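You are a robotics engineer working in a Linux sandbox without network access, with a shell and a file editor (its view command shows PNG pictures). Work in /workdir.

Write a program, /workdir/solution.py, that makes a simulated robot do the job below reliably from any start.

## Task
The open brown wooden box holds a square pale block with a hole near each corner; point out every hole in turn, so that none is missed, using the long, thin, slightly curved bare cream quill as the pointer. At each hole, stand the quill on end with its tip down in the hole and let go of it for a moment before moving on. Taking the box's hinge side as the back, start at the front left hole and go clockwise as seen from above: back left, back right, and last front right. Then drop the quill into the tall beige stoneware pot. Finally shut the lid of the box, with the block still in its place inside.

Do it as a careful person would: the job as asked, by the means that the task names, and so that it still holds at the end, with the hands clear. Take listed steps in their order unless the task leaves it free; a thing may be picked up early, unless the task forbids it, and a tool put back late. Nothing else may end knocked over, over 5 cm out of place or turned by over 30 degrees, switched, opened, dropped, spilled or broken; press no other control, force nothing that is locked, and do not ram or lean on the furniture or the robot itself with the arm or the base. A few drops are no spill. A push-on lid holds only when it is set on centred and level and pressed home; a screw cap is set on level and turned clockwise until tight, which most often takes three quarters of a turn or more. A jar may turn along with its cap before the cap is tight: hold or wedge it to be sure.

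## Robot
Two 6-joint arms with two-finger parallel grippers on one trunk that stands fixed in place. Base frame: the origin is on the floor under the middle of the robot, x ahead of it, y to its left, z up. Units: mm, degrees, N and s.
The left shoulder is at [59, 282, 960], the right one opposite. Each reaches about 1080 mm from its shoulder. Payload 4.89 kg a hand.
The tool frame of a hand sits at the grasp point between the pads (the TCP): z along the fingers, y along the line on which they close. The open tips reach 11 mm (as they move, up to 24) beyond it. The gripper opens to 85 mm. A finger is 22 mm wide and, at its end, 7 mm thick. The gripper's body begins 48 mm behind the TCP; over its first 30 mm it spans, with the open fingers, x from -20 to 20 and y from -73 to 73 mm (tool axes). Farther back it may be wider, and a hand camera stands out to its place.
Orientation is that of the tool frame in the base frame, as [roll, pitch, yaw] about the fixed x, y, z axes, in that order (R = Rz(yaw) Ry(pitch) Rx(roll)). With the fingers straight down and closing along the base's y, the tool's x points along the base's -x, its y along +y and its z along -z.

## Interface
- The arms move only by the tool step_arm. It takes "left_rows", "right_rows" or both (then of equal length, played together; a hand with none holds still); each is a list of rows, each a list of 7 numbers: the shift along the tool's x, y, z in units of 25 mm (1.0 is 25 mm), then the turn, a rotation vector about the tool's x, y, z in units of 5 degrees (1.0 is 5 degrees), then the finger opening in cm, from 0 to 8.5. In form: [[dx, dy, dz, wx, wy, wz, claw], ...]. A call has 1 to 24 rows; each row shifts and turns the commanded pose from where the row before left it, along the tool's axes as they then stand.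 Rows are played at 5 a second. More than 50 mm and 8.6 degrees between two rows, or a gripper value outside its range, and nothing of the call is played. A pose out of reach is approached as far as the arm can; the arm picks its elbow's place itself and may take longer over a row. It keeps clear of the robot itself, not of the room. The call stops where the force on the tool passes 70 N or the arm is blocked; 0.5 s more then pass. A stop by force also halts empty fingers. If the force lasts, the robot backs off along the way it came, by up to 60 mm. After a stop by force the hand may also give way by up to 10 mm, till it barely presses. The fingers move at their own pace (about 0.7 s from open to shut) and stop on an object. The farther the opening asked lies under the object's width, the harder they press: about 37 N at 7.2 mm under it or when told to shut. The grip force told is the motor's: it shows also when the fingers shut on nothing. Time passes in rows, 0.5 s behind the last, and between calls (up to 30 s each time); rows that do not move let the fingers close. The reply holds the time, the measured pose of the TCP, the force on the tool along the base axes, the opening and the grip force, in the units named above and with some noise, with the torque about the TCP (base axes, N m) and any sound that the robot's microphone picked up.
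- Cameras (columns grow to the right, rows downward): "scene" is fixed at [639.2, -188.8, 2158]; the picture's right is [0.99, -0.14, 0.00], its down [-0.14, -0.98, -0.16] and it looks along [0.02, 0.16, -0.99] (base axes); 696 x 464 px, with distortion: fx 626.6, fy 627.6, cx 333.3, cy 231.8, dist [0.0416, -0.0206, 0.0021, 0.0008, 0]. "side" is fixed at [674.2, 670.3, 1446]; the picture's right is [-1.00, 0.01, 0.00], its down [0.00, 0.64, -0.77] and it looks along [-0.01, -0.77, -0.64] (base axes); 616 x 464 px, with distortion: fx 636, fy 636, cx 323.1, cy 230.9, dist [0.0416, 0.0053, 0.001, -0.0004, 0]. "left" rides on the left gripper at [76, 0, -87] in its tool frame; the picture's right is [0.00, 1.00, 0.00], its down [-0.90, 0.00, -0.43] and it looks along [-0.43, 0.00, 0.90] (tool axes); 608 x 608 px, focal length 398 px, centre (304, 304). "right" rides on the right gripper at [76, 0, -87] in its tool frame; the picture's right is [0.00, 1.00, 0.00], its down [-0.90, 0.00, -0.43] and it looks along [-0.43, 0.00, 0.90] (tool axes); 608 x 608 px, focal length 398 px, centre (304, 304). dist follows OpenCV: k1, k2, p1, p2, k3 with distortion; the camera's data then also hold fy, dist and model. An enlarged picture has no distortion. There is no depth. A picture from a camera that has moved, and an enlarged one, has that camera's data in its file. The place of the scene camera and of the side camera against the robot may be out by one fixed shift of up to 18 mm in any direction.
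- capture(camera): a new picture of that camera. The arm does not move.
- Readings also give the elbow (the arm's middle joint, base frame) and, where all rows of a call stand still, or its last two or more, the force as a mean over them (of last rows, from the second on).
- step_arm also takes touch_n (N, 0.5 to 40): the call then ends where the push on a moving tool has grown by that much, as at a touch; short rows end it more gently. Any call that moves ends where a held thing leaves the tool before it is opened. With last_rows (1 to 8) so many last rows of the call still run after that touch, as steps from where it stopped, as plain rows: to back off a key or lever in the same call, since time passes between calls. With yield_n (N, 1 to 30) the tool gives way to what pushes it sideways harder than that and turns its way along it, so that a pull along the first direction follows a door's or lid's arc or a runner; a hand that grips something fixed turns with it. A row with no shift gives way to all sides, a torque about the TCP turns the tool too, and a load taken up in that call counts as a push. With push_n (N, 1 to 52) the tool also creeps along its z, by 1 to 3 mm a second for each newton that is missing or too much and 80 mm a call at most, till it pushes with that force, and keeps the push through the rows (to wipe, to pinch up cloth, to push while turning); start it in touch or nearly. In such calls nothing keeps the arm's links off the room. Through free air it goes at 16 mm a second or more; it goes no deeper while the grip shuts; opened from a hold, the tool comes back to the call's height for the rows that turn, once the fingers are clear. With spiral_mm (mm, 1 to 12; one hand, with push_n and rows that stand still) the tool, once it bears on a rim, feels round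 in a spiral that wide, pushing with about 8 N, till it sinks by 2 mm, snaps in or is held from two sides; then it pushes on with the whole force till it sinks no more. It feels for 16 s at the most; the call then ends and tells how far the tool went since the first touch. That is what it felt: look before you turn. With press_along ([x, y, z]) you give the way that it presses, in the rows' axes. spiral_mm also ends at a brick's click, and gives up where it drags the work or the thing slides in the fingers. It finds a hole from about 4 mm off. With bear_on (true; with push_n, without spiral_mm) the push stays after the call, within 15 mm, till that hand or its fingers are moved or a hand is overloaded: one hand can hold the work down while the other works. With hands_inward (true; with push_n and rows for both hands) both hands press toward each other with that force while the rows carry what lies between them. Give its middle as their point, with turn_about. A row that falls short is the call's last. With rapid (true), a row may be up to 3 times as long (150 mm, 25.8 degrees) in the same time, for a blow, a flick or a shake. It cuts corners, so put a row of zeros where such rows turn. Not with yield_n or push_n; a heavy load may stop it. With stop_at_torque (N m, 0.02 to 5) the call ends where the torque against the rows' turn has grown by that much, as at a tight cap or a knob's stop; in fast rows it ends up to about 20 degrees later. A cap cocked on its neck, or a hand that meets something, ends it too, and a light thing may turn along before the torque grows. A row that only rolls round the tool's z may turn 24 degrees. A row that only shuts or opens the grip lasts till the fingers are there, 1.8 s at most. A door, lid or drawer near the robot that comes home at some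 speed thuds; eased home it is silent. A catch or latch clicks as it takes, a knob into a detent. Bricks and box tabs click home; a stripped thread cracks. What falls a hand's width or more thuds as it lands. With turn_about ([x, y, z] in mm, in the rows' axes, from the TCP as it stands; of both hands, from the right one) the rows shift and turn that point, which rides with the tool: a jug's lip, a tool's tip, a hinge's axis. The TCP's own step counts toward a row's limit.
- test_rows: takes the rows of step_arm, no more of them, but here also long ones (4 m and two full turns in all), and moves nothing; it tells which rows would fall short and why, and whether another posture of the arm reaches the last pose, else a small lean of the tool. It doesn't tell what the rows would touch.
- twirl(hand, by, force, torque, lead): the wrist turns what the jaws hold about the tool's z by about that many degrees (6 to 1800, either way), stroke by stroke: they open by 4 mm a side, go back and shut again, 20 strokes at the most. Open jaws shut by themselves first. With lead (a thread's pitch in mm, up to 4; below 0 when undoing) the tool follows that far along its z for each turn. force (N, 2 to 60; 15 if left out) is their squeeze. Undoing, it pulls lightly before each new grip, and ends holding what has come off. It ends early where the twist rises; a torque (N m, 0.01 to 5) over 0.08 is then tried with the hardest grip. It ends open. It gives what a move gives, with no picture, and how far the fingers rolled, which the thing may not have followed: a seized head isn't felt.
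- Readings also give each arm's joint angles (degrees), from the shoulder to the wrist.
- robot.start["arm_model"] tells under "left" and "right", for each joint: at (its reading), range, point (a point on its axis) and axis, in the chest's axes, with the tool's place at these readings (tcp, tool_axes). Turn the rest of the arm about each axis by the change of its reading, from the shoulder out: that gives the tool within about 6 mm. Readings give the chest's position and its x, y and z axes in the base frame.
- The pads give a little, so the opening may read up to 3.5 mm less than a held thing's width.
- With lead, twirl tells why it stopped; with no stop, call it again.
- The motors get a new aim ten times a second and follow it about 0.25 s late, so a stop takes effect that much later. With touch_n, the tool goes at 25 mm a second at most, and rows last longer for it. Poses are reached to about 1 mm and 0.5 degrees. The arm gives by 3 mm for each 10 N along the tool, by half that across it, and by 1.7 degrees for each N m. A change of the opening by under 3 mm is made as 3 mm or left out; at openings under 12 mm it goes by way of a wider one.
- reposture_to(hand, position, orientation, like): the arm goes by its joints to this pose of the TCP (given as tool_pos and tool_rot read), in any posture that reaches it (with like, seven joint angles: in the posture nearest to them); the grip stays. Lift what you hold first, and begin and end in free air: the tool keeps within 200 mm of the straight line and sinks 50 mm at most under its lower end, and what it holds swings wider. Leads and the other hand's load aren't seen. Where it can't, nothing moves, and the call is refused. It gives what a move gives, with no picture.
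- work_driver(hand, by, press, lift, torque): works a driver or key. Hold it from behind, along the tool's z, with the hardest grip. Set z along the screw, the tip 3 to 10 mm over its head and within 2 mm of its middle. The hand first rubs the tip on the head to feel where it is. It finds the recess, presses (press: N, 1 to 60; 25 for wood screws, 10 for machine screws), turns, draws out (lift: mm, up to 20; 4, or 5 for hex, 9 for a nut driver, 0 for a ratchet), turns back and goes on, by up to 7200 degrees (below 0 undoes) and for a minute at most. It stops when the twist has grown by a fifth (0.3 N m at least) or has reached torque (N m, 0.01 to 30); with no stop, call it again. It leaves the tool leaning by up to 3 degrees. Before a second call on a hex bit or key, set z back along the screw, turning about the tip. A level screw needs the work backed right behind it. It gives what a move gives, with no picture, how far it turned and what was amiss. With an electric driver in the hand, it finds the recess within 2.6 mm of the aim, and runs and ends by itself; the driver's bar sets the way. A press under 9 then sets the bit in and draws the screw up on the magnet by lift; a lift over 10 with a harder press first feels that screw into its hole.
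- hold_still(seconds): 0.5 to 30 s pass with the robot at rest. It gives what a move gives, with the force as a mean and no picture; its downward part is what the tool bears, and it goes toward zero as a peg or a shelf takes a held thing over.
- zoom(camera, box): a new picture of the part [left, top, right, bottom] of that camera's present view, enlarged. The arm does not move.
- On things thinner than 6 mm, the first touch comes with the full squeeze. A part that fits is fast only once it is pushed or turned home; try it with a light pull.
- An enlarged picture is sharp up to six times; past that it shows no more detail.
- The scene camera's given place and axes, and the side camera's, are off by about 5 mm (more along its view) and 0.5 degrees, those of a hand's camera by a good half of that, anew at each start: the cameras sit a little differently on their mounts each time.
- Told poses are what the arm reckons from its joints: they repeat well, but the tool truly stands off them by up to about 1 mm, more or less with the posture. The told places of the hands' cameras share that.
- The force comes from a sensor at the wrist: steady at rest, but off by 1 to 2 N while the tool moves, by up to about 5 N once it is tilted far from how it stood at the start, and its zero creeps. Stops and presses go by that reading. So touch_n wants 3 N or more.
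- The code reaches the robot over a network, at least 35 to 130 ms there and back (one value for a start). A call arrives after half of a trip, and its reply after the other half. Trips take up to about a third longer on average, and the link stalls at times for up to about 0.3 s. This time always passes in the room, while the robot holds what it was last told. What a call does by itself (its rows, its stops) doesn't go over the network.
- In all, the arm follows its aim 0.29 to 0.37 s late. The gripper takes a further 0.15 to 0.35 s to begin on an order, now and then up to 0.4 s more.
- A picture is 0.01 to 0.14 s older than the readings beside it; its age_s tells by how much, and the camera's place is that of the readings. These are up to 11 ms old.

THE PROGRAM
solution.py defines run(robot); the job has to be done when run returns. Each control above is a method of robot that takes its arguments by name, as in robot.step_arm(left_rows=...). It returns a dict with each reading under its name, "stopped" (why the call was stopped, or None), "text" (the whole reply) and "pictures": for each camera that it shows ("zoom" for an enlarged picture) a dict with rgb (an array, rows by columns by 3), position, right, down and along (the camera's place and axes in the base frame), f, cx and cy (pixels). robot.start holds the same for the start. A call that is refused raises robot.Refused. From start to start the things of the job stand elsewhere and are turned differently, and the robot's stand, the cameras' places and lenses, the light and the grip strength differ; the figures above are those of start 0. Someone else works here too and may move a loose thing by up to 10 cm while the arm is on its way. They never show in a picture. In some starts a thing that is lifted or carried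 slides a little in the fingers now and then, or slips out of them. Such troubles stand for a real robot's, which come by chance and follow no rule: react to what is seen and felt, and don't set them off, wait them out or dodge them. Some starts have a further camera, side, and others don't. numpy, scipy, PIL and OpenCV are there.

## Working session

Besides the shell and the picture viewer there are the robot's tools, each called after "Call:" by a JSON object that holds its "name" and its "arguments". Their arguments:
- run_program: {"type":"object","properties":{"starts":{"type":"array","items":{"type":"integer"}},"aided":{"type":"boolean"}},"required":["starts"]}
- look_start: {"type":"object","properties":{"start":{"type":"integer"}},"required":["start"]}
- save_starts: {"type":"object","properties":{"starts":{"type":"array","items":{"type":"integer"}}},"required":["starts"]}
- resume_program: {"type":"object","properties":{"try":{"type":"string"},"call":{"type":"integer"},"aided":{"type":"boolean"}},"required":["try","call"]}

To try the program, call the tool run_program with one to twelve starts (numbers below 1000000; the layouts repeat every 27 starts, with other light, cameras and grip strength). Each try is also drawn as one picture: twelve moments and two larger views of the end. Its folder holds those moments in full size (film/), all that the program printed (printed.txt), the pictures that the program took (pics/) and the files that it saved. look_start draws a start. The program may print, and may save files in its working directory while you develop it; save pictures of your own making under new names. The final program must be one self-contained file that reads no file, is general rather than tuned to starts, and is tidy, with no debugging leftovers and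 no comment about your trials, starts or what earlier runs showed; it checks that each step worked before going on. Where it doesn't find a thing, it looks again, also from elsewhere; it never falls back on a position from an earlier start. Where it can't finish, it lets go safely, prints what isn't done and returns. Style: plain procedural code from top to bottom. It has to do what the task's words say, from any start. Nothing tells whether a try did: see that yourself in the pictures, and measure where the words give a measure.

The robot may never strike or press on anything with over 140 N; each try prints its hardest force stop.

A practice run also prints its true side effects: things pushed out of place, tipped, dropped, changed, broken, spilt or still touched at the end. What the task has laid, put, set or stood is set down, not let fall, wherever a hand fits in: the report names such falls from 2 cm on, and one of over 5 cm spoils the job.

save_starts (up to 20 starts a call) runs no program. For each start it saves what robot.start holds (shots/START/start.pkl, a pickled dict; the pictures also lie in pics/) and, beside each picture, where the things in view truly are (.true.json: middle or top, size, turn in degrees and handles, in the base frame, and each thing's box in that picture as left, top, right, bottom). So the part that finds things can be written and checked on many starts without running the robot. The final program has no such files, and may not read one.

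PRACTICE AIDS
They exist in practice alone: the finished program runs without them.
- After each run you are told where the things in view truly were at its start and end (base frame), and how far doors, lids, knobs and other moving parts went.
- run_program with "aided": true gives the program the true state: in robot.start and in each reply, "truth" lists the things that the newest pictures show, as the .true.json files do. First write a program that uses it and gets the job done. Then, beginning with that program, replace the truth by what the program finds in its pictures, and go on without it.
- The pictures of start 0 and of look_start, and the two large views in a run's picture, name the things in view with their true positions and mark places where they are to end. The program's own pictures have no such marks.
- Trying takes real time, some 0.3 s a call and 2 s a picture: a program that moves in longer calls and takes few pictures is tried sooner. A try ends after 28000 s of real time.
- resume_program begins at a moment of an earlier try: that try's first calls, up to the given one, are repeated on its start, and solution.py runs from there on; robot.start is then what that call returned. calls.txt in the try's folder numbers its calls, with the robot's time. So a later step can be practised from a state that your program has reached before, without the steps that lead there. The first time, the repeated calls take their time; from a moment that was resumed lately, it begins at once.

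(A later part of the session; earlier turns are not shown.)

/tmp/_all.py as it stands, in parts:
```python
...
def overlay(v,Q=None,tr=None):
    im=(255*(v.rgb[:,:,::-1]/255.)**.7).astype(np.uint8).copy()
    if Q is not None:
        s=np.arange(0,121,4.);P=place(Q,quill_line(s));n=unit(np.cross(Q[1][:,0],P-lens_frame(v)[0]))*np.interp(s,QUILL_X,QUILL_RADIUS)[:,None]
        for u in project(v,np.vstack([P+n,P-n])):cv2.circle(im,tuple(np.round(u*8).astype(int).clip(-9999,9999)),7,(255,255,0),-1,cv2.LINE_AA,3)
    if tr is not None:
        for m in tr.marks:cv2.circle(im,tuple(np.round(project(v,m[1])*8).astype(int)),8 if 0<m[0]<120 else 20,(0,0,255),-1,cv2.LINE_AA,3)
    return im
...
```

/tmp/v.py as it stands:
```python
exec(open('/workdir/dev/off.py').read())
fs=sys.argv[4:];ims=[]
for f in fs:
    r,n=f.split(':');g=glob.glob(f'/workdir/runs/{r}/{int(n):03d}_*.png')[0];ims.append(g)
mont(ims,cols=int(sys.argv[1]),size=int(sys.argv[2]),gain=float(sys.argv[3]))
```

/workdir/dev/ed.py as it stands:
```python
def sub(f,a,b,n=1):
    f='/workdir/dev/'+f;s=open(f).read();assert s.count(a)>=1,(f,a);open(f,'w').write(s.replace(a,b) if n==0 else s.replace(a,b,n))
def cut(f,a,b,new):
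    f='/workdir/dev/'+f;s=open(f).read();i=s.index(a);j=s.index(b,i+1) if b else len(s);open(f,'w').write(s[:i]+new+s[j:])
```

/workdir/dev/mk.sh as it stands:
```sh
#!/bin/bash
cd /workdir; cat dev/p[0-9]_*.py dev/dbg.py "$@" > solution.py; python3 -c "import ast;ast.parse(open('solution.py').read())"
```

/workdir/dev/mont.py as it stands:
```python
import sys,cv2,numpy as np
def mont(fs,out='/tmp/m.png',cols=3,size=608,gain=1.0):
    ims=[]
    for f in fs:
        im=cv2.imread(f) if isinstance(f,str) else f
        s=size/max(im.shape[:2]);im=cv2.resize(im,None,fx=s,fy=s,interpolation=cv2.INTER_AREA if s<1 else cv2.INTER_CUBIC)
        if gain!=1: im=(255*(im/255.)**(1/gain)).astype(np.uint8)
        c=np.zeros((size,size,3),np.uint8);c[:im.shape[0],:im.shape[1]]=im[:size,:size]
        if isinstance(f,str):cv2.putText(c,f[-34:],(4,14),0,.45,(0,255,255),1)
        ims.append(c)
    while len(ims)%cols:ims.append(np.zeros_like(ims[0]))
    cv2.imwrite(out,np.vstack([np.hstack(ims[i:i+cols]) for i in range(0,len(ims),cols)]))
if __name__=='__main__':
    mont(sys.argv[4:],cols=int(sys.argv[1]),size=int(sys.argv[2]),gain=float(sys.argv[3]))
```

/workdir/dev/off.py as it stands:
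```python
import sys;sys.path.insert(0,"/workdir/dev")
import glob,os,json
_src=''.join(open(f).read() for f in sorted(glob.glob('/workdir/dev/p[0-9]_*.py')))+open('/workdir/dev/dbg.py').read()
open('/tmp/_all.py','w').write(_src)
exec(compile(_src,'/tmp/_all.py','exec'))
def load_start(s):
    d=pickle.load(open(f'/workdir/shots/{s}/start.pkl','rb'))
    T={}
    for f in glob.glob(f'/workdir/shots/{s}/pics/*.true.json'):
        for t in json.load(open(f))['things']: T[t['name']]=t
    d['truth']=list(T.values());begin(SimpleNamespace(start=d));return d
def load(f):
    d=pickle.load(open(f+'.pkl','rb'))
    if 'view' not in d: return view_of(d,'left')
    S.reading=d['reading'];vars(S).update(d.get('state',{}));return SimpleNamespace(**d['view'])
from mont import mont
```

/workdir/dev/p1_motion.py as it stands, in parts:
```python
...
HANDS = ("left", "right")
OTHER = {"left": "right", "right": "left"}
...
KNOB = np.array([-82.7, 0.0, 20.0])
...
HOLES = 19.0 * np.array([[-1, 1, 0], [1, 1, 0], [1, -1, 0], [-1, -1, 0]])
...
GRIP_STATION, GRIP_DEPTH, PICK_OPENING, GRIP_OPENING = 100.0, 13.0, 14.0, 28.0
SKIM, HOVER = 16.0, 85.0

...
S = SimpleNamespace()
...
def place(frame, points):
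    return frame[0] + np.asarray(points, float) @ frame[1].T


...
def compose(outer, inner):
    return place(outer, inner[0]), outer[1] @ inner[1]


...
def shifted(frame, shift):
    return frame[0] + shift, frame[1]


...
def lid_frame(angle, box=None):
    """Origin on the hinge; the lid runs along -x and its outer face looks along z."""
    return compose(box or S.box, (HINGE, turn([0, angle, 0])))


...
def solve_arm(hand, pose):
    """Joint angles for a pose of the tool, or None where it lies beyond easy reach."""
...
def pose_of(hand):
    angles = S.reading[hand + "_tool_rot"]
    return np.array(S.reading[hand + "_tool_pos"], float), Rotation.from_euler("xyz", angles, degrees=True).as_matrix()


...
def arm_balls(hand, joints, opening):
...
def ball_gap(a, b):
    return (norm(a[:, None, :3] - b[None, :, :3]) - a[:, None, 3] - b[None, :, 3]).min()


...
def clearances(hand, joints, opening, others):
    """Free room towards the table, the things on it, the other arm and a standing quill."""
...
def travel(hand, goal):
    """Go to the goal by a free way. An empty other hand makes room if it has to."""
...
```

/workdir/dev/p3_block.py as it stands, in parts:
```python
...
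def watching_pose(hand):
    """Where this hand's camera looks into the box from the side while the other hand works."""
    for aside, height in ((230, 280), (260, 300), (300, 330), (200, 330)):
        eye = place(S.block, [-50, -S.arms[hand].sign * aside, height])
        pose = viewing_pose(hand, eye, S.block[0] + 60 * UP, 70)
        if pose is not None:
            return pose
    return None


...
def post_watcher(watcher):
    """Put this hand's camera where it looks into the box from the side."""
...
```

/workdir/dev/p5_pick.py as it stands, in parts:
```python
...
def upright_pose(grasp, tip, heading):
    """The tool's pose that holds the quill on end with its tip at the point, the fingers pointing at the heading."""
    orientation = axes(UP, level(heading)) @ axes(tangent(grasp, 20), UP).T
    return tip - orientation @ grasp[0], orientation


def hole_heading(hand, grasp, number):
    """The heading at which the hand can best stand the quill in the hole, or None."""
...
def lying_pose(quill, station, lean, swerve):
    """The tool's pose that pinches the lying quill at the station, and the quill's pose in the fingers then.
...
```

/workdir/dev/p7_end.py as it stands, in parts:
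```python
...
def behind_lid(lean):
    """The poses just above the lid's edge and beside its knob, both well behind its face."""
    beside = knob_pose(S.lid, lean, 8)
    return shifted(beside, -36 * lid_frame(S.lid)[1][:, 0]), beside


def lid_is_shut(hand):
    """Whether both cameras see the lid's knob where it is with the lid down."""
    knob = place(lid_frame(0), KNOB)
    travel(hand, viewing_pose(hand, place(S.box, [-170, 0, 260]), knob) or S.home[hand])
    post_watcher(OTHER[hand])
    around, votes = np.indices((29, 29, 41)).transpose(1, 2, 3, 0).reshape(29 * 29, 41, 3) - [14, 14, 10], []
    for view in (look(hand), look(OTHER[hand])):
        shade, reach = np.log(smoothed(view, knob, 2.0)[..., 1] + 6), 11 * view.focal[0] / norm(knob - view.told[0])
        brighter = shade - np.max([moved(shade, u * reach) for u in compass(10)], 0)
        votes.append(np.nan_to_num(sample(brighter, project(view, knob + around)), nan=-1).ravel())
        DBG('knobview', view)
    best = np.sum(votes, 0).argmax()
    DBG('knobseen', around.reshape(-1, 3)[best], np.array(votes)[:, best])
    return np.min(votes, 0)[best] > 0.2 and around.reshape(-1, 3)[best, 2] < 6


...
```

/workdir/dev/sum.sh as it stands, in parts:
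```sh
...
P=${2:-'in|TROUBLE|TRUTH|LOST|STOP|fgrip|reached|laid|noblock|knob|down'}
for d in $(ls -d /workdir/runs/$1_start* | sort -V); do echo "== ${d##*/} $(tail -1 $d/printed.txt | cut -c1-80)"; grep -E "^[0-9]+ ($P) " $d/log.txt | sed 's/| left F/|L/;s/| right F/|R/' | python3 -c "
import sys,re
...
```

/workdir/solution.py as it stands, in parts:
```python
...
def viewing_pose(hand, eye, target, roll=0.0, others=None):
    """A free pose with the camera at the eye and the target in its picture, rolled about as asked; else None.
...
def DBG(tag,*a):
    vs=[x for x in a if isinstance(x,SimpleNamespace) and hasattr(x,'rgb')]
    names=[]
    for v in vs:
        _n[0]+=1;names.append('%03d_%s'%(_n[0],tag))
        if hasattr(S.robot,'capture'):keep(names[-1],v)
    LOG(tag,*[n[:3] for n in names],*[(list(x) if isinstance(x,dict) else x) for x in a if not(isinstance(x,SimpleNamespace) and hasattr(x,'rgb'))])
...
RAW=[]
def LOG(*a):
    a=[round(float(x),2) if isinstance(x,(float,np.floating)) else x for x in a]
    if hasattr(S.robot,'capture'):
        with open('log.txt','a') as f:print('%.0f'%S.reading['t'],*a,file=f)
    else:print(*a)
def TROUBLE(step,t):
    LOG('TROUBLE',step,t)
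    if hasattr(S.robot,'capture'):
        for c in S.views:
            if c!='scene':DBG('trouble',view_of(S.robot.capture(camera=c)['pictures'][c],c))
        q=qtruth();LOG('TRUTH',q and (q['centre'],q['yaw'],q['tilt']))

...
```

Call:
{"name": "run_program", "arguments": {"starts": [0,17,5,6,15,7], "aided": true}}

```text
start 0: the program ran to its end; ended at 740 s after 396 calls; force stops 0; side effects: none; picture: runs/025_start0/film.png
truly, at the start (base frame, mm): curved long quill middle [716.0, 117.0, 762.0], turned -86.0 degrees; first jig hole top [811.0, 169.0, 771.0], turned -90.0 degrees; third jig hole top [849.0, 169.0, 771.0], turned -90.0 degrees; fourth jig hole top [849.0, 131.0, 771.0], turned -90.0 degrees; second jig hole top [811.0, 131.0, 771.0], turned -90.0 degrees; stoneware feather pot middle [830.0, -304.0, 822.0], turned -6.0 degrees; chair box lid middle [882.0, 150.0, 882.0], turned to 92.1 degrees (shut 0.0, open 105.0)
truly, at the end (base frame, mm): curved long quill middle [845.0, -298.0, 823.0], turned 18.0 degrees; first jig hole top [805.0, 169.0, 771.0], turned -90.0 degrees; third jig hole top [843.0, 169.0, 771.0], turned -90.0 degrees; fourth jig hole top [843.0, 131.0, 771.0], turned -90.0 degrees; second jig hole top [805.0, 131.0, 771.0], turned -90.0 degrees; stoneware feather pot middle [830.0, -304.0, 822.0], turned -6.0 degrees; chair box lid middle [824.0, 150.0, 835.0], turned to -0.0 degrees (shut 0.0, open 105.0)
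truly, parts that move: chair box lid turns from 0 (shut) to 105 (open) degrees: 92.1 at the start, -0 to 93.6 on the way, -0 at the end
Trouble: the quill has left the fingers
Trouble: the quill has left the fingers
Trouble: the quill has left the fingers
Trouble: the fingers missed the quill
Trouble: the lid isn't seen to be shut
Trouble: the lid is seen neither shut nor open
Trouble: the lid is seen neither shut nor open
Trouble: the lid is seen neither shut nor open
Not done (the lid is seen neither shut nor open): shutting the lid.

start 17: the program ran to its end; ended at 317 s after 160 calls; force stops 0; side effects: none; picture: runs/025_start17/film.png
truly, at the start (base frame, mm): curved long quill middle [638.0, -176.0, 762.0], turned 78.0 degrees; first jig hole top [761.0, 219.0, 771.0], turned -90.0 degrees; third jig hole top [799.0, 219.0, 771.0], turned -90.0 degrees; fourth jig hole top [799.0, 181.0, 771.0], turned -90.0 degrees; second jig hole top [761.0, 181.0, 771.0], turned -90.0 degrees; stoneware feather pot middle [751.0, 44.0, 822.0], turned 51.0 degrees; chair box lid middle [832.0, 200.0, 882.0], turned to 92.1 degrees (shut 0.0, open 105.0)
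truly, at the end (base frame, mm): curved long quill middle [777.0, 212.0, 785.0], turned 123.0 degrees; first jig hole top [760.0, 219.0, 771.0], turned -89.0 degrees; third jig hole top [798.0, 219.0, 771.0], turned -89.0 degrees; fourth jig hole top [798.0, 181.0, 771.0], turned -89.0 degrees; second jig hole top [760.0, 181.0, 771.0], turned -89.0 degrees; stoneware feather pot middle [751.0, 44.0, 822.0], turned 51.0 degrees; chair box lid middle [833.0, 200.0, 882.0], turned to 92.6 degrees (shut 0.0, open 105.0)
truly, parts that move: chair box lid turns from 0 (shut) to 105 (open) degrees: 92.1 at the start, 92.1 to 92.6 on the way, 92.6 at the end
Trouble: the quill has left the fingers
Trouble: no hand can get at the fallen quill
Trouble: no hand can get at the fallen quill
Trouble: no hand can get at the fallen quill
Not done (no hand can get at the fallen quill): pointing out the back right hole, pointing out the front right hole, dropping the quill into the pot, shutting the lid.

start 5: the program ran to its end; ended at 597 s after 287 calls; force stops 0; side effects: none; picture: runs/025_start5/film.png
truly, at the start (base frame, mm): curved long quill middle [682.0, 106.0, 762.0], turned 26.0 degrees; first jig hole top [761.0, 269.0, 771.0], turned -90.0 degrees; third jig hole top [799.0, 269.0, 771.0], turned -90.0 degrees; fourth jig hole top [799.0, 231.0, 771.0], turned -90.0 degrees; second jig hole top [761.0, 231.0, 771.0], turned -90.0 degrees; stoneware feather pot middle [775.0, -81.0, 822.0], turned -115.0 degrees; chair box lid middle [832.0, 250.0, 882.0], turned to 92.1 degrees (shut 0.0, open 105.0)
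truly, at the end (base frame, mm): curved long quill middle [784.0, -94.0, 823.0], turned -50.0 degrees; first jig hole top [756.0, 269.0, 771.0], turned -92.0 degrees; third jig hole top [794.0, 268.0, 771.0], turned -92.0 degrees; fourth jig hole top [793.0, 230.0, 771.0], turned -92.0 degrees; second jig hole top [755.0, 231.0, 771.0], turned -92.0 degrees; stoneware feather pot middle [775.0, -81.0, 822.0], turned -115.0 degrees; chair box lid middle [773.0, 250.0, 835.0], turned to -0.0 degrees (shut 0.0, open 105.0); wooden chair box middle [777.0, 250.0, 795.0], turned -90.0 degrees; four-hole leg jig middle [774.0, 250.0, 774.0], turned -92.0 degrees
truly, parts that move: chair box lid turns from 0 (shut) to 105 (open) degrees: 92.1 at the start, -0 to 93.2 on the way, -0 at the end
Trouble: the quill has left the fingers
Trouble: the quill has left the fingers
Done.

start 6: the program ran to its end; ended at 604 s after 285 calls; force stops 0; side effects: none; picture: runs/025_start6/film.png
truly, at the start (base frame, mm): curved long quill middle [723.0, -129.0, 762.0], turned -98.0 degrees; first jig hole top [861.0, 219.0, 771.0], turned -90.0 degrees; third jig hole top [899.0, 219.0, 771.0], turned -90.0 degrees; fourth jig hole top [899.0, 181.0, 771.0], turned -90.0 degrees; second jig hole top [861.0, 181.0, 771.0], turned -90.0 degrees; stoneware feather pot middle [917.0, -386.0, 822.0], turned -125.0 degrees; chair box lid middle [932.0, 200.0, 882.0], turned to 92.1 degrees (shut 0.0, open 105.0)
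truly, at the end (base frame, mm): curved long quill middle [933.0, -386.0, 822.0], turned 4.0 degrees; first jig hole top [852.0, 211.0, 771.0], turned -91.0 degrees; third jig hole top [890.0, 210.0, 771.0], turned -91.0 degrees; fourth jig hole top [889.0, 172.0, 771.0], turned -91.0 degrees; second jig hole top [851.0, 173.0, 771.0], turned -91.0 degrees; stoneware feather pot middle [917.0, -386.0, 822.0], turned -125.0 degrees; chair box lid middle [871.0, 198.0, 835.0], turned to -0.0 degrees (shut 0.0, open 105.0)
truly, parts that move: chair box lid turns from 0 (shut) to 105 (open) degrees: 92.1 at the start, -0 to 93.3 on the way, -0 at the end
Trouble: the quill has left the fingers
Trouble: the quill has left the fingers
Done.

start 15: the program ran to its end; ended at 537 s after 276 calls; force stops 0; side effects: none; picture: runs/025_start15/film.png
truly, at the start (base frame, mm): curved long quill middle [712.0, 139.0, 762.0], turned 29.0 degrees; first jig hole top [811.0, 169.0, 771.0], turned -90.0 degrees; third jig hole top [849.0, 169.0, 771.0], turned -90.0 degrees; fourth jig hole top [849.0, 131.0, 771.0], turned -90.0 degrees; second jig hole top [811.0, 131.0, 771.0], turned -90.0 degrees; stoneware feather pot middle [785.0, -69.0, 822.0], turned -116.0 degrees; chair box lid middle [882.0, 150.0, 882.0], turned to 92.1 degrees (shut 0.0, open 105.0)
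truly, at the end (base frame, mm): curved long quill middle [783.0, -54.0, 823.0], turned 90.0 degrees; first jig hole top [806.0, 171.0, 771.0], turned -89.0 degrees; third jig hole top [844.0, 172.0, 771.0], turned -89.0 degrees; fourth jig hole top [844.0, 134.0, 771.0], turned -89.0 degrees; second jig hole top [807.0, 133.0, 771.0], turned -89.0 degrees; stoneware feather pot middle [785.0, -69.0, 822.0], turned -116.0 degrees; chair box lid middle [823.0, 151.0, 835.0], turned to -0.0 degrees (shut 0.0, open 105.0)
truly, parts that move: chair box lid turns from 0 (shut) to 105 (open) degrees: 92.1 at the start, -0 to 93.4 on the way, -0 at the end
Trouble: the quill has left the fingers
Trouble: the quill has left the fingers
Trouble: the lid isn't seen to be shut
Trouble: the lid is seen neither shut nor open
Done.

start 7: the program ran to its end; ended at 633 s after 334 calls; force stops 0; side effects: none; picture: runs/025_start7/film.png
truly, at the start (base frame, mm): curved long quill middle [702.0, -178.0, 762.0], turned -136.0 degrees; first jig hole top [811.0, 219.0, 771.0], turned -90.0 degrees; third jig hole top [849.0, 219.0, 771.0], turned -90.0 degrees; fourth jig hole top [849.0, 181.0, 771.0], turned -90.0 degrees; second jig hole top [811.0, 181.0, 771.0], turned -90.0 degrees; stoneware feather pot middle [749.0, -331.0, 822.0], turned -178.0 degrees; chair box lid middle [882.0, 200.0, 882.0], turned to 92.1 degrees (shut 0.0, open 105.0); wooden chair box middle [830.0, 200.0, 795.0], turned -90.0 degrees; four-hole leg jig middle [830.0, 200.0, 774.0], turned -90.0 degrees
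truly, at the end (base frame, mm): first jig hole top [800.0, 220.0, 771.0], turned -90.0 degrees; third jig hole top [838.0, 220.0, 771.0], turned -90.0 degrees; fourth jig hole top [838.0, 182.0, 771.0], turned -90.0 degrees; second jig hole top [800.0, 182.0, 771.0], turned -90.0 degrees; stoneware feather pot middle [749.0, -331.0, 822.0], turned -178.0 degrees; chair box lid middle [818.0, 200.0, 835.0], turned to -0.0 degrees (shut 0.0, open 105.0)
truly, parts that move: chair box lid turns from 0 (shut) to 105 (open) degrees: 92.1 at the start, -0 to 105 on the way, -0 at the end
Trouble: the quill has left the fingers
Trouble: the quill has left the fingers
Trouble: a pose is out of reach
Trouble: the lid isn't seen to be shut
Trouble: the lid is seen neither shut nor open
Done.
```

```bash
cd /workdir; for s in 0 5 6 15 7; do echo == $s; grep -E "^[0-9]+ (knobseen|knob|low|down|box|TROUBLE shut_lid|pot .*\|) ?" runs/025_start$s/log.txt | grep -v knobview | sed 's/  */ /g' | cut -c1-130 | tail -n +2; done
```

```text
== 0
616 pot [ 0.05 0.27 -1.63] [ 830.05 -303.89 804.06] | left F [-1.8, 1.8, -0.8] w 3.6 32.6
642 box 101 102 [ 0. 0. 0. 94.5] 1.06
653 knob 6 | left F [-0.9, 0.6, -0.7] w 11.6 17.9
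660 low | left F [-2.0, 1.6, 1.1] w 11.6 17.8
663 down [ 0.51 -0.45 -0.45] | left F [-2.2, 1.5, 2.5] w 11.6 17.9
684 knobseen [-3 -2 1] [-0.01 0.49]
684 TROUBLE shut_lid the lid isn't seen to be shut
700 knobseen [-3 -1 0] [-0. 0.49]
700 box 110 111 [-1. 2.1 -0.3 90.5] 0.13
700 TROUBLE shut_lid the lid is seen neither shut nor open
717 knobseen [-1 6 -8] [-0.03 0.54]
717 box 117 118 [-5.5 0. 0. 74.5] 0.11
717 TROUBLE shut_lid the lid is seen neither shut nor open
734 knobseen [ 3 2 -5] [0.02 0.53]
734 box 124 125 [-6.5 -0.5 0.3 78.5] 0.12
734 TROUBLE shut_lid the lid is seen neither shut nor open
== 5
520 pot [-0.2 0.38 -1.19] [774.96 -81.08 803.79] | left F [2.5, 0.9, 0.6] w 3.3 28.4
548 box 076 077 [ 0. 0. 0. 94.] 1.05
559 knob -4 | left F [0.8, 0.0, 0.1] w 11.6 19.9
566 low | left F [0.8, 0.2, 2.1] w 11.9 19.4
570 down [ 0.19 0.14 -0.27] | left F [1.9, 2.3, 2.5] w 11.6 19.2
590 knobseen [-4 0 0] [0.73 0.49]
== 6
520 pot [-1.18 -0.53 -1.39] [ 916.66 -387.06 804.01] | right F [-1.5, -0.5, -1.0] w 3.6 30.8
556 box 077 078 [ 0. -2.5 0.3 91. ] 0.84
566 knob 14 | left F [0.2, 1.4, 0.9] w 11.9 16.8
573 low | left F [3.7, 0.8, 4.5] w 11.6 17.0
577 down [ 0.07 0.18 -0.2 ] | left F [4.3, 0.3, 5.0] w 11.6 17.3
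595 knobseen [-2 1 0] [0.61 0.49]
== 15
436 pot [-1.61 -0.33 0.39] [784.64 -69.22 803.79] | left F [0.5, 0.3, -1.7] w 3.5 17.2
462 box 070 071 [ 0. 1.1 0. 94. ] 0.99
477 knob 6 | left F [0.4, 0.7, 0.2] w 11.5 6.9
484 low | left F [0.3, 1.4, -0.7] w 11.5 7.0
488 down [-0.06 -0.14 0.02] | left F [1.6, 1.1, 0.5] w 11.5 6.7
508 knobseen [ -5 -14 12] [0. 0.47]
508 TROUBLE shut_lid the lid isn't seen to be shut
524 knobseen [-4 -1 0] [-0.02 0.5 ]
524 box 079 080 [-2.65 5.71 0.9 94. ] 0.1
524 TROUBLE shut_lid the lid is seen neither shut nor open
529 knobseen [ 1 -4 0] [0.62 0.51]
== 7
526 pot [ 1.44 -0.62 -0.93] [ 749.69 -331.47 807.35] | right F [-0.3, 0.6, -0.1] w 2.9 18.7
558 box 083 084 [ -0.5 0.5 0.3 106. ] 1.04
559 TROUBLE shut_lid a pose is out of reach
561 box 088 089 [ -0.5 -0.5 -0.3 106. ] 0.93
572 knob 22 | left F [-0.3, -1.0, 0.0] w 11.6 19.1
579 low | left F [0.7, -1.2, 0.2] w 11.6 19.7
583 down [ 0.39 -0.03 0.96] | left F [1.2, -1.1, 1.2] w 11.6 19.1
604 knobseen [-9 3 -4] [-0.03 0.49]
604 TROUBLE shut_lid the lid isn't seen to be shut
620 knobseen [-8 4 -5] [0. 0.47]
620 box 097 098 [ 1.35 7.71 -0.3 94. ] 0.14
620 TROUBLE shut_lid the lid is seen neither shut nor open
625 knobseen [-7 -8 1] [0.64 0.51]
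```

```bash
cd /workdir; grep -E "knobview" runs/025_start0/log.txt | head -2; grep -E "knobview" runs/025_start15/log.txt | head -6 | tr '\n' ' '; sed -n '/^49[0-9]\|^5[0-6][0-9]/p' runs/025_start7/log.txt | cut -c1-150; a=$(grep knobview runs/025_start0/log.txt | head -2 | awk '{printf "025_start0:%s ",$3}'); b=$(grep knobview runs/025_start15/log.txt | awk 'NR==1||NR==5{printf "025_start15:%s ",$3}'); python3 /tmp/v.py 4 400 0.7 $a $b
```

```text
684 knobview 103
684 knobview 104
508 knobview 072 508 knobview 073 524 knobview 077 524 knobview 078 529 knobview 084 529 knobview 085 496 lying 079 [818.22  30.92 761.26] -60.52 116.0 116.0 [120.0, 0.0]
497 lying 080 [818.68  30.95 761.25] -60.48 116.0 116.0 [120.0, 0.0]
506 pinched | right F [0.2, 1.1, 2.7] w 3.2 19.3
519 pot 081 [[ 749.69 -331.47  884.35]] [ 749.11 -331.84  884.35]
526 pot [ 1.44 -0.62 -0.93] [ 749.69 -331.47  807.35] | right F [-0.3, 0.6, -0.1] w 2.9 18.7
546 inpot 082 [13.  43.5 49.  99.  92.  15.   9.5  2.  11.5 15.  12.  10.5  3.   1.5]
546 done dropping the quill into the pot 545.9
558 box 083 084 [ -0.5   0.5   0.3 106. ] 1.04
559 TROUBLE shut_lid a pose is out of reach
559 trouble 085
559 trouble 086
559 trouble 087
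559 TRUTH ([753.0, -316.0, 822.0], 81.0, 93)
561 box 088 089 [ -0.5  -0.5  -0.3 106. ] 0.93
```

View /tmp/m.png

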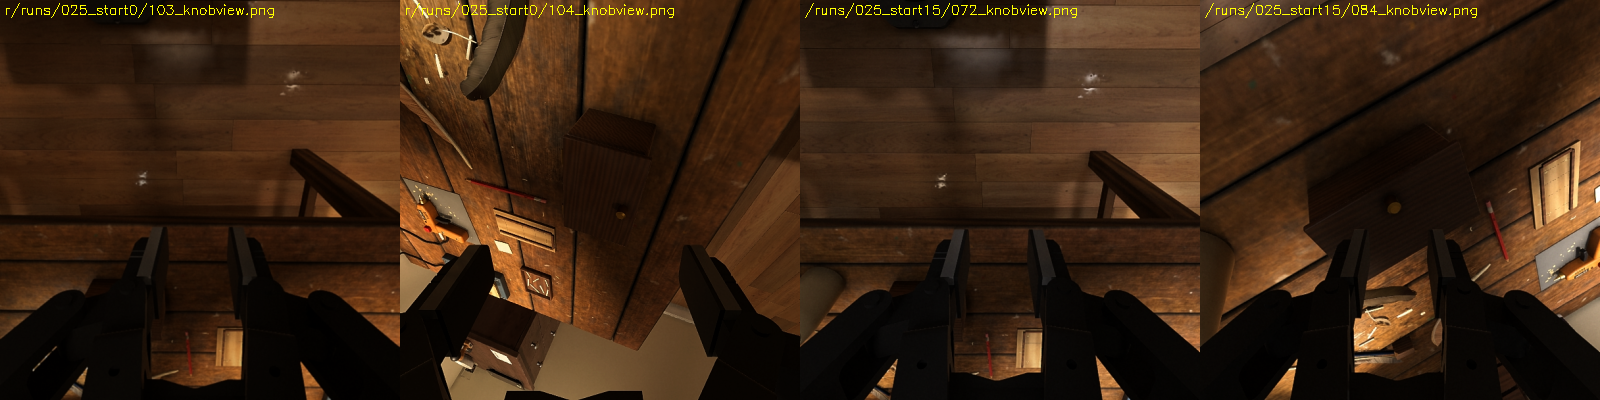

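```bash
cd /workdir; for s in 7 6 0; do echo == $s; grep -E "^[0-9]+ (SABOTAGE|TROUBLE|TRUTH|fgrip|reached|laid|done|noblock|in) " runs/025_start$s/log.txt | sed 's/  */ /g;s/| left F/|L/;s/| right F/|R/' | cut -c1-100 | grep -v "done finding" | grep -v "shut_lid" | head -28; done
```

```text
== 7
165 in 0 0 [ -1.1 1.13 -18.78] |R [-0.5, 0.3, 0.4] w 2.9 18.6
178 in 0 0 [ -1.01 0.72 -11.98] |R [-0.3, 0.4, 1.2] w 2.9 18.7
186 done pointing out the front left hole 185.8
209 in 1 0 [ -0.67 -0.55 -12.04] |R [-0.5, 0.8, 0.9] w 3.5 19.9
216 done pointing out the back left hole 215.8
236 in 2 0 [ 0.71 -0.5 -0.57] |R [0.3, 0.2, 1.1] w 4.1 20.0
246 in 2 1.6 [ 0.41 1. -12.41] |R [-0.1, 0.6, 1.5] w 4.1 20.0
253 done pointing out the back right hole 252.8
267 SABOTAGE [-10.96 -17.71 15.96] [-0.01 0.05 1. ]
271 TROUBLE point_out the quill has left the fingers
271 TRUTH ([805.0, 178.0, 820.0], -178.0, 138)
304 fgrip 8.87 left [-51.05 -25.98 85.68] [-0.22 -0. -0.98] [-0.98 -0.01 0.22]
324 reached [-0.91 -0.53 -2.83] |L [-0.1, -0.8, 0.3] w 13.6 0.0
341 laid [-0.78 -0.5 1.33] [805.94 87.75 772.78] |L [0.0, -1.0, 0.4] w 3.5 19.7
388 in 3 0 [ -0.13 0.34 -12.35] |L [0.0, -0.9, 1.0] w 3.5 19.4
396 done pointing out the front right hole 395.6
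411 SABOTAGE [-19.72 -18.77 71.33] [ 0.04 -0.03 1. ]
415 TROUBLE drop_in_pot the quill has left the fingers
415 TRUTH ([846.0, 151.0, 813.0], -44.0, 145)
445 fgrip 8.57 left [ 1.17 -27.34 35.78] [ 0.23 -0.53 -0.81] [-0.67 0.53 -0.53]
457 reached [ 0.91 -1.94 -2.93] |L [-0.3, -1.1, 0.6] w 13.6 0.1
476 laid [0.7 0.54 1.54] [815.13 31.02 768.11] |L [0.2, -1.0, 0.3] w 4.3 20.5
546 done dropping the quill into the pot 545.9
559 TRUTH ([753.0, -316.0, 822.0], 81.0, 93)
604 TRUTH ([753.0, -316.0, 822.0], 81.0, 93)
620 TRUTH ([753.0, -316.0, 822.0], 81.0, 93)
625 done shutting the lid 625.1
== 6
175 in 0 0 [ -0.23 1.73 -19.14] |R [-2.6, -0.6, -1.7] w 2.6 29.3
176 SABOTAGE [-19.33 20.63 10.62] [-0.01 0.05 1. ]
180 TROUBLE point_out the quill has left the fingers
180 TRUTH ([897.0, 250.0, 814.0], 45.0, 34)
216 fgrip 9.73 left [ 2.59 38.75 44.75] [ 0.46 0.3 -0.84] [-0.63 -0.55 -0.54]
238 reached [ 1.38 0.71 -2.86] |L [0.0, 0.4, 2.5] w 13.9 0.0
244 SABOTAGE [-18.97 18.46 60.26] [0.6 0.58 0.55]
248 TROUBLE point_out the quill has left the fingers
248 TRUTH ([897.0, 250.0, 815.0], 40.0, 116)
278 fgrip 8.05 left [-1.37 37.17 40.31] [ 0.27 0.16 -0.95] [-0.7 -0.65 -0.31]
300 reached [ 0.45 0.2 -3.12] |L [0.0, 1.3, 1.9] w 14.5 0.0
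314 laid [-0.1 -0.26 0.47] [865.05 340.75 772.27] |L [-0.2, 0.4, -1.0] w 4.3 31.6
365 in 0 0 [ 0.01 0.43 -12.89] |L [3.2, -0.9, 5.3] w 3.3 29.3
372 done pointing out the front left hole 372.4
397 in 1 0 [ 1.24 -0.27 -13.11] |L [1.9, 0.5, 4.3] w 3.6 29.7
404 done pointing out the back left hole 404.0
428 in 2 0 [ 0.33 -0.06 -11.44] |L [1.8, 0.4, 5.0] w 4.0 30.5
435 done pointing out the back right hole 435.0
456 in 3 0 [ 0.78 -0.91 -0.37] |L [3.0, 1.2, 4.3] w 3.6 30.6
465 in 3 1.6 [ -1.4 0.97 -13.26] |L [2.4, 1.0, 4.4] w 3.6 30.8
473 done pointing out the front right hole 472.7
533 done dropping the quill into the pot 533.1
595 done shutting the lid 594.7
== 0
153 in 0 0 [ -0.21 -1.58 -13.19] |L [-2.8, 1.5, 1.8] w 2.7 31.6
160 done pointing out the front left hole 159.9
182 in 1 0 [ 0.01 0.86 -11.86] |L [-2.8, 1.7, 1.9] w 3.6 32.6
189 done pointing out the back left hole 188.7
211 in 2 0 [ 0.46 -0.76 -11.93] |L [-2.5, 1.4, 1.9] w 3.6 32.5
218 done pointing out the back right hole 217.6
232 SABOTAGE [ -3.84 -18.85 15.71] [-0. 0.05 1. ]
236 TROUBLE point_out the quill has left the fingers
236 TRUTH ([819.0, 135.0, 814.0], -170.0, 51)
267 fgrip 9.08 left [-17.46 -16.89 52.39] [ 0.19 0.01 -0.98] [-0.97 -0.15 -0.19]
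287 reached [ 0.47 0.44 -3.15] |L [-1.6, 0.4, 0.0] w 14.5 0.0
296 SABOTAGE [ 32.7 -87.05 111.07] [-0.96 0.06 0.27]
300 TROUBLE point_out the quill has left the fingers
300 TRUTH ([800.0, 69.0, 762.0], 180.0, 0)
366 TROUBLE point_out the quill has left the fingers
366 TRUTH ([800.0, 57.0, 762.0], -179.0, 180)
430 laid [0.18 0.57 0.23] [770.93 -1.51 762.19] |L [-0.7, 0.3, 0.6] w 3.6 32.9
471 TROUBLE point_out the fingers missed the quill
471 TRUTH ([771.0, 0.0, 762.0], 124.0, 180)
511 laid [ 0.26 -0.3 -0.24] [773.33 -29.2 761.86] |L [0.0, -0.4, 1.0] w 2.4 31.3
574 in 3 0 [ -0.48 -0.39 -12.92] |L [-2.9, 1.5, 1.5] w 3.2 32.1
581 done pointing out the front right hole 581.4
631 done dropping the quill into the pot 631.3
684 TRUTH ([845.0, -298.0, 823.0], 18.0, 96)
700 TRUTH ([845.0, -298.0, 823.0], 18.0, 96)
717 TRUTH ([845.0, -298.0, 823.0], 18.0, 96)
734 TRUTH ([845.0, -298.0, 823.0], 18.0, 96)
```

```bash
cd /workdir; for s in 7 6; do echo == $s; grep -E "^1[4-8][0-9] (grasp|in|grip|pinched) " runs/025_start$s/log.txt | sed 's/  */ /g;s/| left F/|L/;s/| right F/|R/' | cut -c1-170; done; grep -hE "^[0-9]+ in 0 " runs/02[1-5]_*/log.txt | awk '{print}' | sed 's/  */ /g;s/| left F/|L/;s/| right F/|R/' | cut -c1-80
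```

```text
== 7
153 grasp 028 029 moved [6.23 1.22 2.68] pinch [ 3.74 -0.9 27.3 ] [(85.0, 88.0, [0.0]), (54.5, 106.5, [])]
156 grasp 030 031 moved [ 0.08 0.36 -0.08] pinch [-2.98 -0.48 25.36] [(65.0, 65.0, []), (89.0, 106.5, [])]
165 in 0 0 [ -1.1 1.13 -18.78] |R [-0.5, 0.3, 0.4] w 2.9 18.6
168 grasp 032 033 moved [-6.29 -0.81 -2.24] pinch [-9.4 0.12 23.09] [(81.5, 82.0, [0.0]), (60.0, 106.5, [])]
172 grasp 034 035 moved [-0.18 0.24 0.27] pinch [-2.91 0.04 25.64] [(56.5, 56.5, []), (84.5, 102.0, [])]
178 in 0 0 [ -1.01 0.72 -11.98] |R [-0.3, 0.4, 1.2] w 2.9 18.7
== 6
143 pinched |R [0.0, 0.5, 2.7] w 2.6 29.4
163 grasp 031 032 moved [6.09 1.72 3.19] pinch [ 2.81 0.58 29.73] [(87.5, 87.5, [0.0]), (64.0, 115.5, [])]
166 grasp 033 034 moved [-0.32 0.38 -0.43] pinch [-3.31 1.35 27.59] [(63.0, 63.0, []), (103.5, 115.5, [])]
175 in 0 0 [ -0.23 1.73 -19.14] |R [-2.6, -0.6, -1.7] w 2.6 29.3
151 in 0 0 [ -1.09 0.27 -13.51] |L [-2.1, 1.5, 2.0] w 2.7 30.8
161 in 0 0 [ 0.21 -0.08 -12.06] |L [4.2, -4.1, -1.9] w 2.7 34.4
161 in 0 0 [ -0.64 -1.82 -11.56] |L [1.5, -0.9, 2.0] w 2.9 38.0
156 in 0 0 [ -0.14 -0.56 -11.65] |L [2.1, 0.3, -2.5] w 2.8 24.5
154 in 0 0 [ -0.77 -0.58 -13.78] |L [-2.8, 1.8, 1.9] w 2.7 31.0
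184 in 0 0 [ -0.41 -0.61 -11.54] |L [1.0, 0.7, -0.3] w 2.9 16.0
157 in 0 0 [ -0.58 0.08 -11.72] |L [2.6, -0.4, -2.2] w 2.8 24.8
174 in 0 0 [ -0.14 -0.48 -11.94] |R [-2.0, -0.3, -1.0] w 2.6 29.9
153 in 0 0 [ -0.21 -1.58 -13.19] |L [-2.8, 1.5, 1.8] w 2.7 31.6
182 in 0 0 [ -0.31 -1.39 -11.8 ] |L [0.7, 0.2, -0.1] w 2.9 15.9
158 in 0 0 [ -0.35 -0.17 -11.78] |L [2.4, -0.3, -2.4] w 2.8 24.6
387 in 0 0 [ 0.49 1.3 -11.74] |L [1.2, 2.1, 2.1] w 3.3 27.4
175 in 0 0 [ -0.23 1.73 -19.14] |R [-2.6, -0.6, -1.7] w 2.6 29.3
365 in 0 0 [ 0.01 0.43 -12.89] |L [3.2, -0.9, 5.3] w 3.3 29.3
165 in 0 0 [ -1.1 1.13 -18.78] |R [-0.5, 0.3, 0.4] w 2.9 18.6
178 in 0 0 [ -1.01 0.72 -11.98] |R [-0.3, 0.4, 1.2] w 2.9 18.7
```

```bash
cd /workdir; cat > /tmp/g.py <<'E'
exec(open('/workdir/dev/off.py').read())
load_start(0);ims=[]
for d,n in (('025_start7',28),('025_start7',32),('025_start6',31),('022_start6',None)):
    if n is None:n=int([l for l in open(f'/workdir/runs/{d}/log.txt') if ' grasp ' in l][0].split()[2])
    v=load(f'/workdir/runs/{d}/{n:03d}_grasp');Q=compose(pose_of(S.holder),S.grasp)
    im=overlay(v,Q);cv2.imwrite(f'/tmp/o{len(ims)}.png',im);ims.append(f'/tmp/o{len(ims)}.png')
mont(ims,cols=4,size=400,gain=1)
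E
python3 /tmp/g.py; grep " grasp " runs/022_start6/log.txt | head -1
```

```text
163 grasp 031 032 moved [-1.56  0.37  0.64] pinch [-5.08  0.44 27.56] [(80.0, 80.5, [0.0]), (60.0, 115.5, [])]
```

View /tmp/m.png

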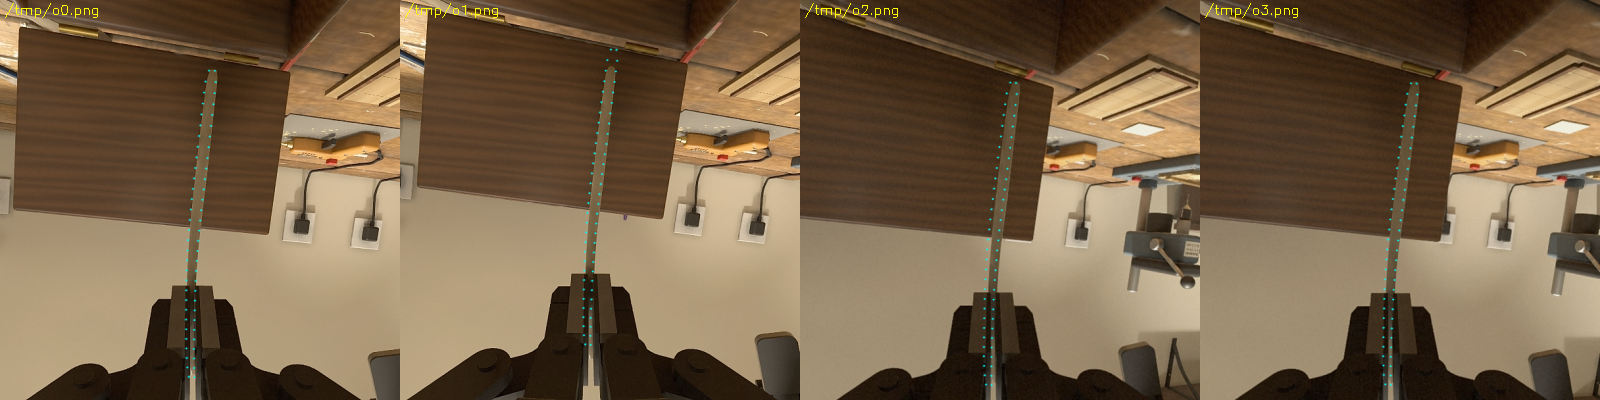

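```bash
cd /workdir; cat > /tmp/g.py <<'E'
exec(open('/workdir/dev/off.py').read())
load_start(0)
S.pot=None
for bx,by in itertools.product((780,830,880),(150,200,250)):
    S.box=(np.array([bx,by,760.]),np.eye(3));S.block=(np.array([bx,by,783.2]),np.eye(3));S.lid=92
    out=[]
    for H in (85,108):
        HOVER=H;w=[]
        for hand in HANDS:
            o=OTHER[hand];S.opening={hand:1,o:85};ob=arm_balls(o,solve_arm(o,watching_pose(o)),85)[0];m=999
            for lean in (15,20,26,40):
                g=lying_pose((np.array([700,0,762.]),np.eye(3)),100,lean,0)[1]
                for n in range(4):
                    h=hole_heading(hand,g,n)
                    if h is None:w.append(f'x{hand[0]}{lean}.{n}');continue
                    q=solve_arm(hand,upright_pose(g,place(S.block,HOLES[n]+[0,0,H]),h))
                    m=min(m,clearances(hand,q,1,ob)[2])
            w.append(round(m))
        out.append(w)
    S.opening={h:85 for h in HANDS}
    both=ball_gap(*[arm_balls(o,solve_arm(o,watching_pose(o)),85)[0] for o in HANDS])
    k=[]
    for S.lid in (92,99,106):
        k.append(next(((h[0],l) for h in HANDS for l in range(-4,41,2) if all(solve_arm(h,shifted(p,6*S.box[1][:,0])) is not None for p in behind_lid(l))),None))
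    print(bx,by,out,round(both),k)
E
python3 /tmp/g.py
```

```text
780 150 [[22, 22], [20, 20]] 185 [('l', -4), ('l', 4), ('l', 14)]
780 200 [[17, 20], [15, 17]] 195 [('l', -4), ('l', 2), ('l', 12)]
780 250 [[15, 31], [9, 30]] 201 [('l', -4), ('l', 0), ('l', 10)]
830 150 [[21, 22], [16, 20]] 183 [('l', 6), ('l', 16), ('l', 24)]
830 200 [[16, 22], [15, 29]] 193 [('l', 2), ('l', 12), ('l', 22)]
830 250 [[14, 51], [9, 52]] 201 [('l', 0), ('l', 10), ('l', 20)]
880 150 [[15, 22], [11, 26]] 183 [('l', 16), ('l', 26), ('l', 36)]
880 200 [[16, 50], [14, 47]] 191 [('l', 12), ('l', 22), ('l', 32)]
880 250 [[13, 62], [9, 64]] 200 [('l', 10), ('l', 20), ('l', 30)]
```

```bash
cd /workdir/dev; python3 - <<'E'
from ed import *
sub('p1_motion.py','SKIM, HOVER = 16.0, 85.0','SKIM, HOVER = 16.0, 106.0')
sub('p3_block.py','((230, 280), (260, 300), (300, 330), (200, 330))','((250, 285), (275, 305), (300, 330), (200, 330))')
sub('p7_end.py','''def lid_is_shut(hand):
    """Whether both cameras see the lid's knob where it is with the lid down."""
    knob = place(lid_frame(0), KNOB)
    travel(hand, viewing_pose(hand, place(S.box, [-170, 0, 260]), knob) or S.home[hand])
    post_watcher(OTHER[hand])
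''','''def lid_is_shut(hand):
    """Whether both cameras see the lid's knob where it is with the lid down."""
    knob = place(lid_frame(0), KNOB)
    post_watcher(hand)
    post_watcher(OTHER[hand])
''')
E
cat > final.py <<'E'
import glob,re,ast,sys
src=''.join(open(f).read() for f in sorted(glob.glob('/workdir/dev/p[0-9]_*.py')))
out=[l for l in src.split('\n') if not re.match(r'\s*(DBG|LOG|say|TROUBLE)\(|\s*RAW\.',l)]
src='\n'.join(out).rstrip('\n')+'\n'
ast.parse(src);assert not re.search(r'\b(DBG|LOG|say|TROUBLE|RAW|truth)\b',src)
open(sys.argv[1] if len(sys.argv)>1 else '/workdir/solution.py','w').write(src)
print(len(src.split('\n')),'lines; longest',max(map(len,src.split('\n'))))
E
python3 final.py /tmp/final.py; python3 -m pyflakes /tmp/final.py 2>&1 | head; python3 /tmp/g.py | cut -c1-60
```

```text
1669 lines; longest 136
python3.13: No module named pyflakes
780 150 [[41, 39], [36, 38]] 229 [('l', -4), ('l', 4), ('l',
780 200 [[37, 37], [33, 35]] 239 [('l', -4), ('l', 2), ('l',
780 250 [[34, 48], [31, 48]] 241 [('l', -4), ('l', 0), ('l',
830 150 [[40, 39], [35, 37]] 227 [('l', 6), ('l', 16), ('l',
830 200 [[36, 39], [31, 43]] 237 [('l', 2), ('l', 12), ('l',
830 250 [[33, 68], [29, 68]] 240 [('l', 0), ('l', 10), ('l',
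880 150 [[35, 39], [28, 43]] 227 [('l', 16), ('l', 26), ('l'
880 200 [[35, 67], [30, 64]] 235 [('l', 12), ('l', 22), ('l'
880 250 [[32, 80], [28, 81]] 239 [('l', 10), ('l', 20), ('l'
```

```bash
cd /workdir; dev/mk.sh
```

```text
(no output)
```

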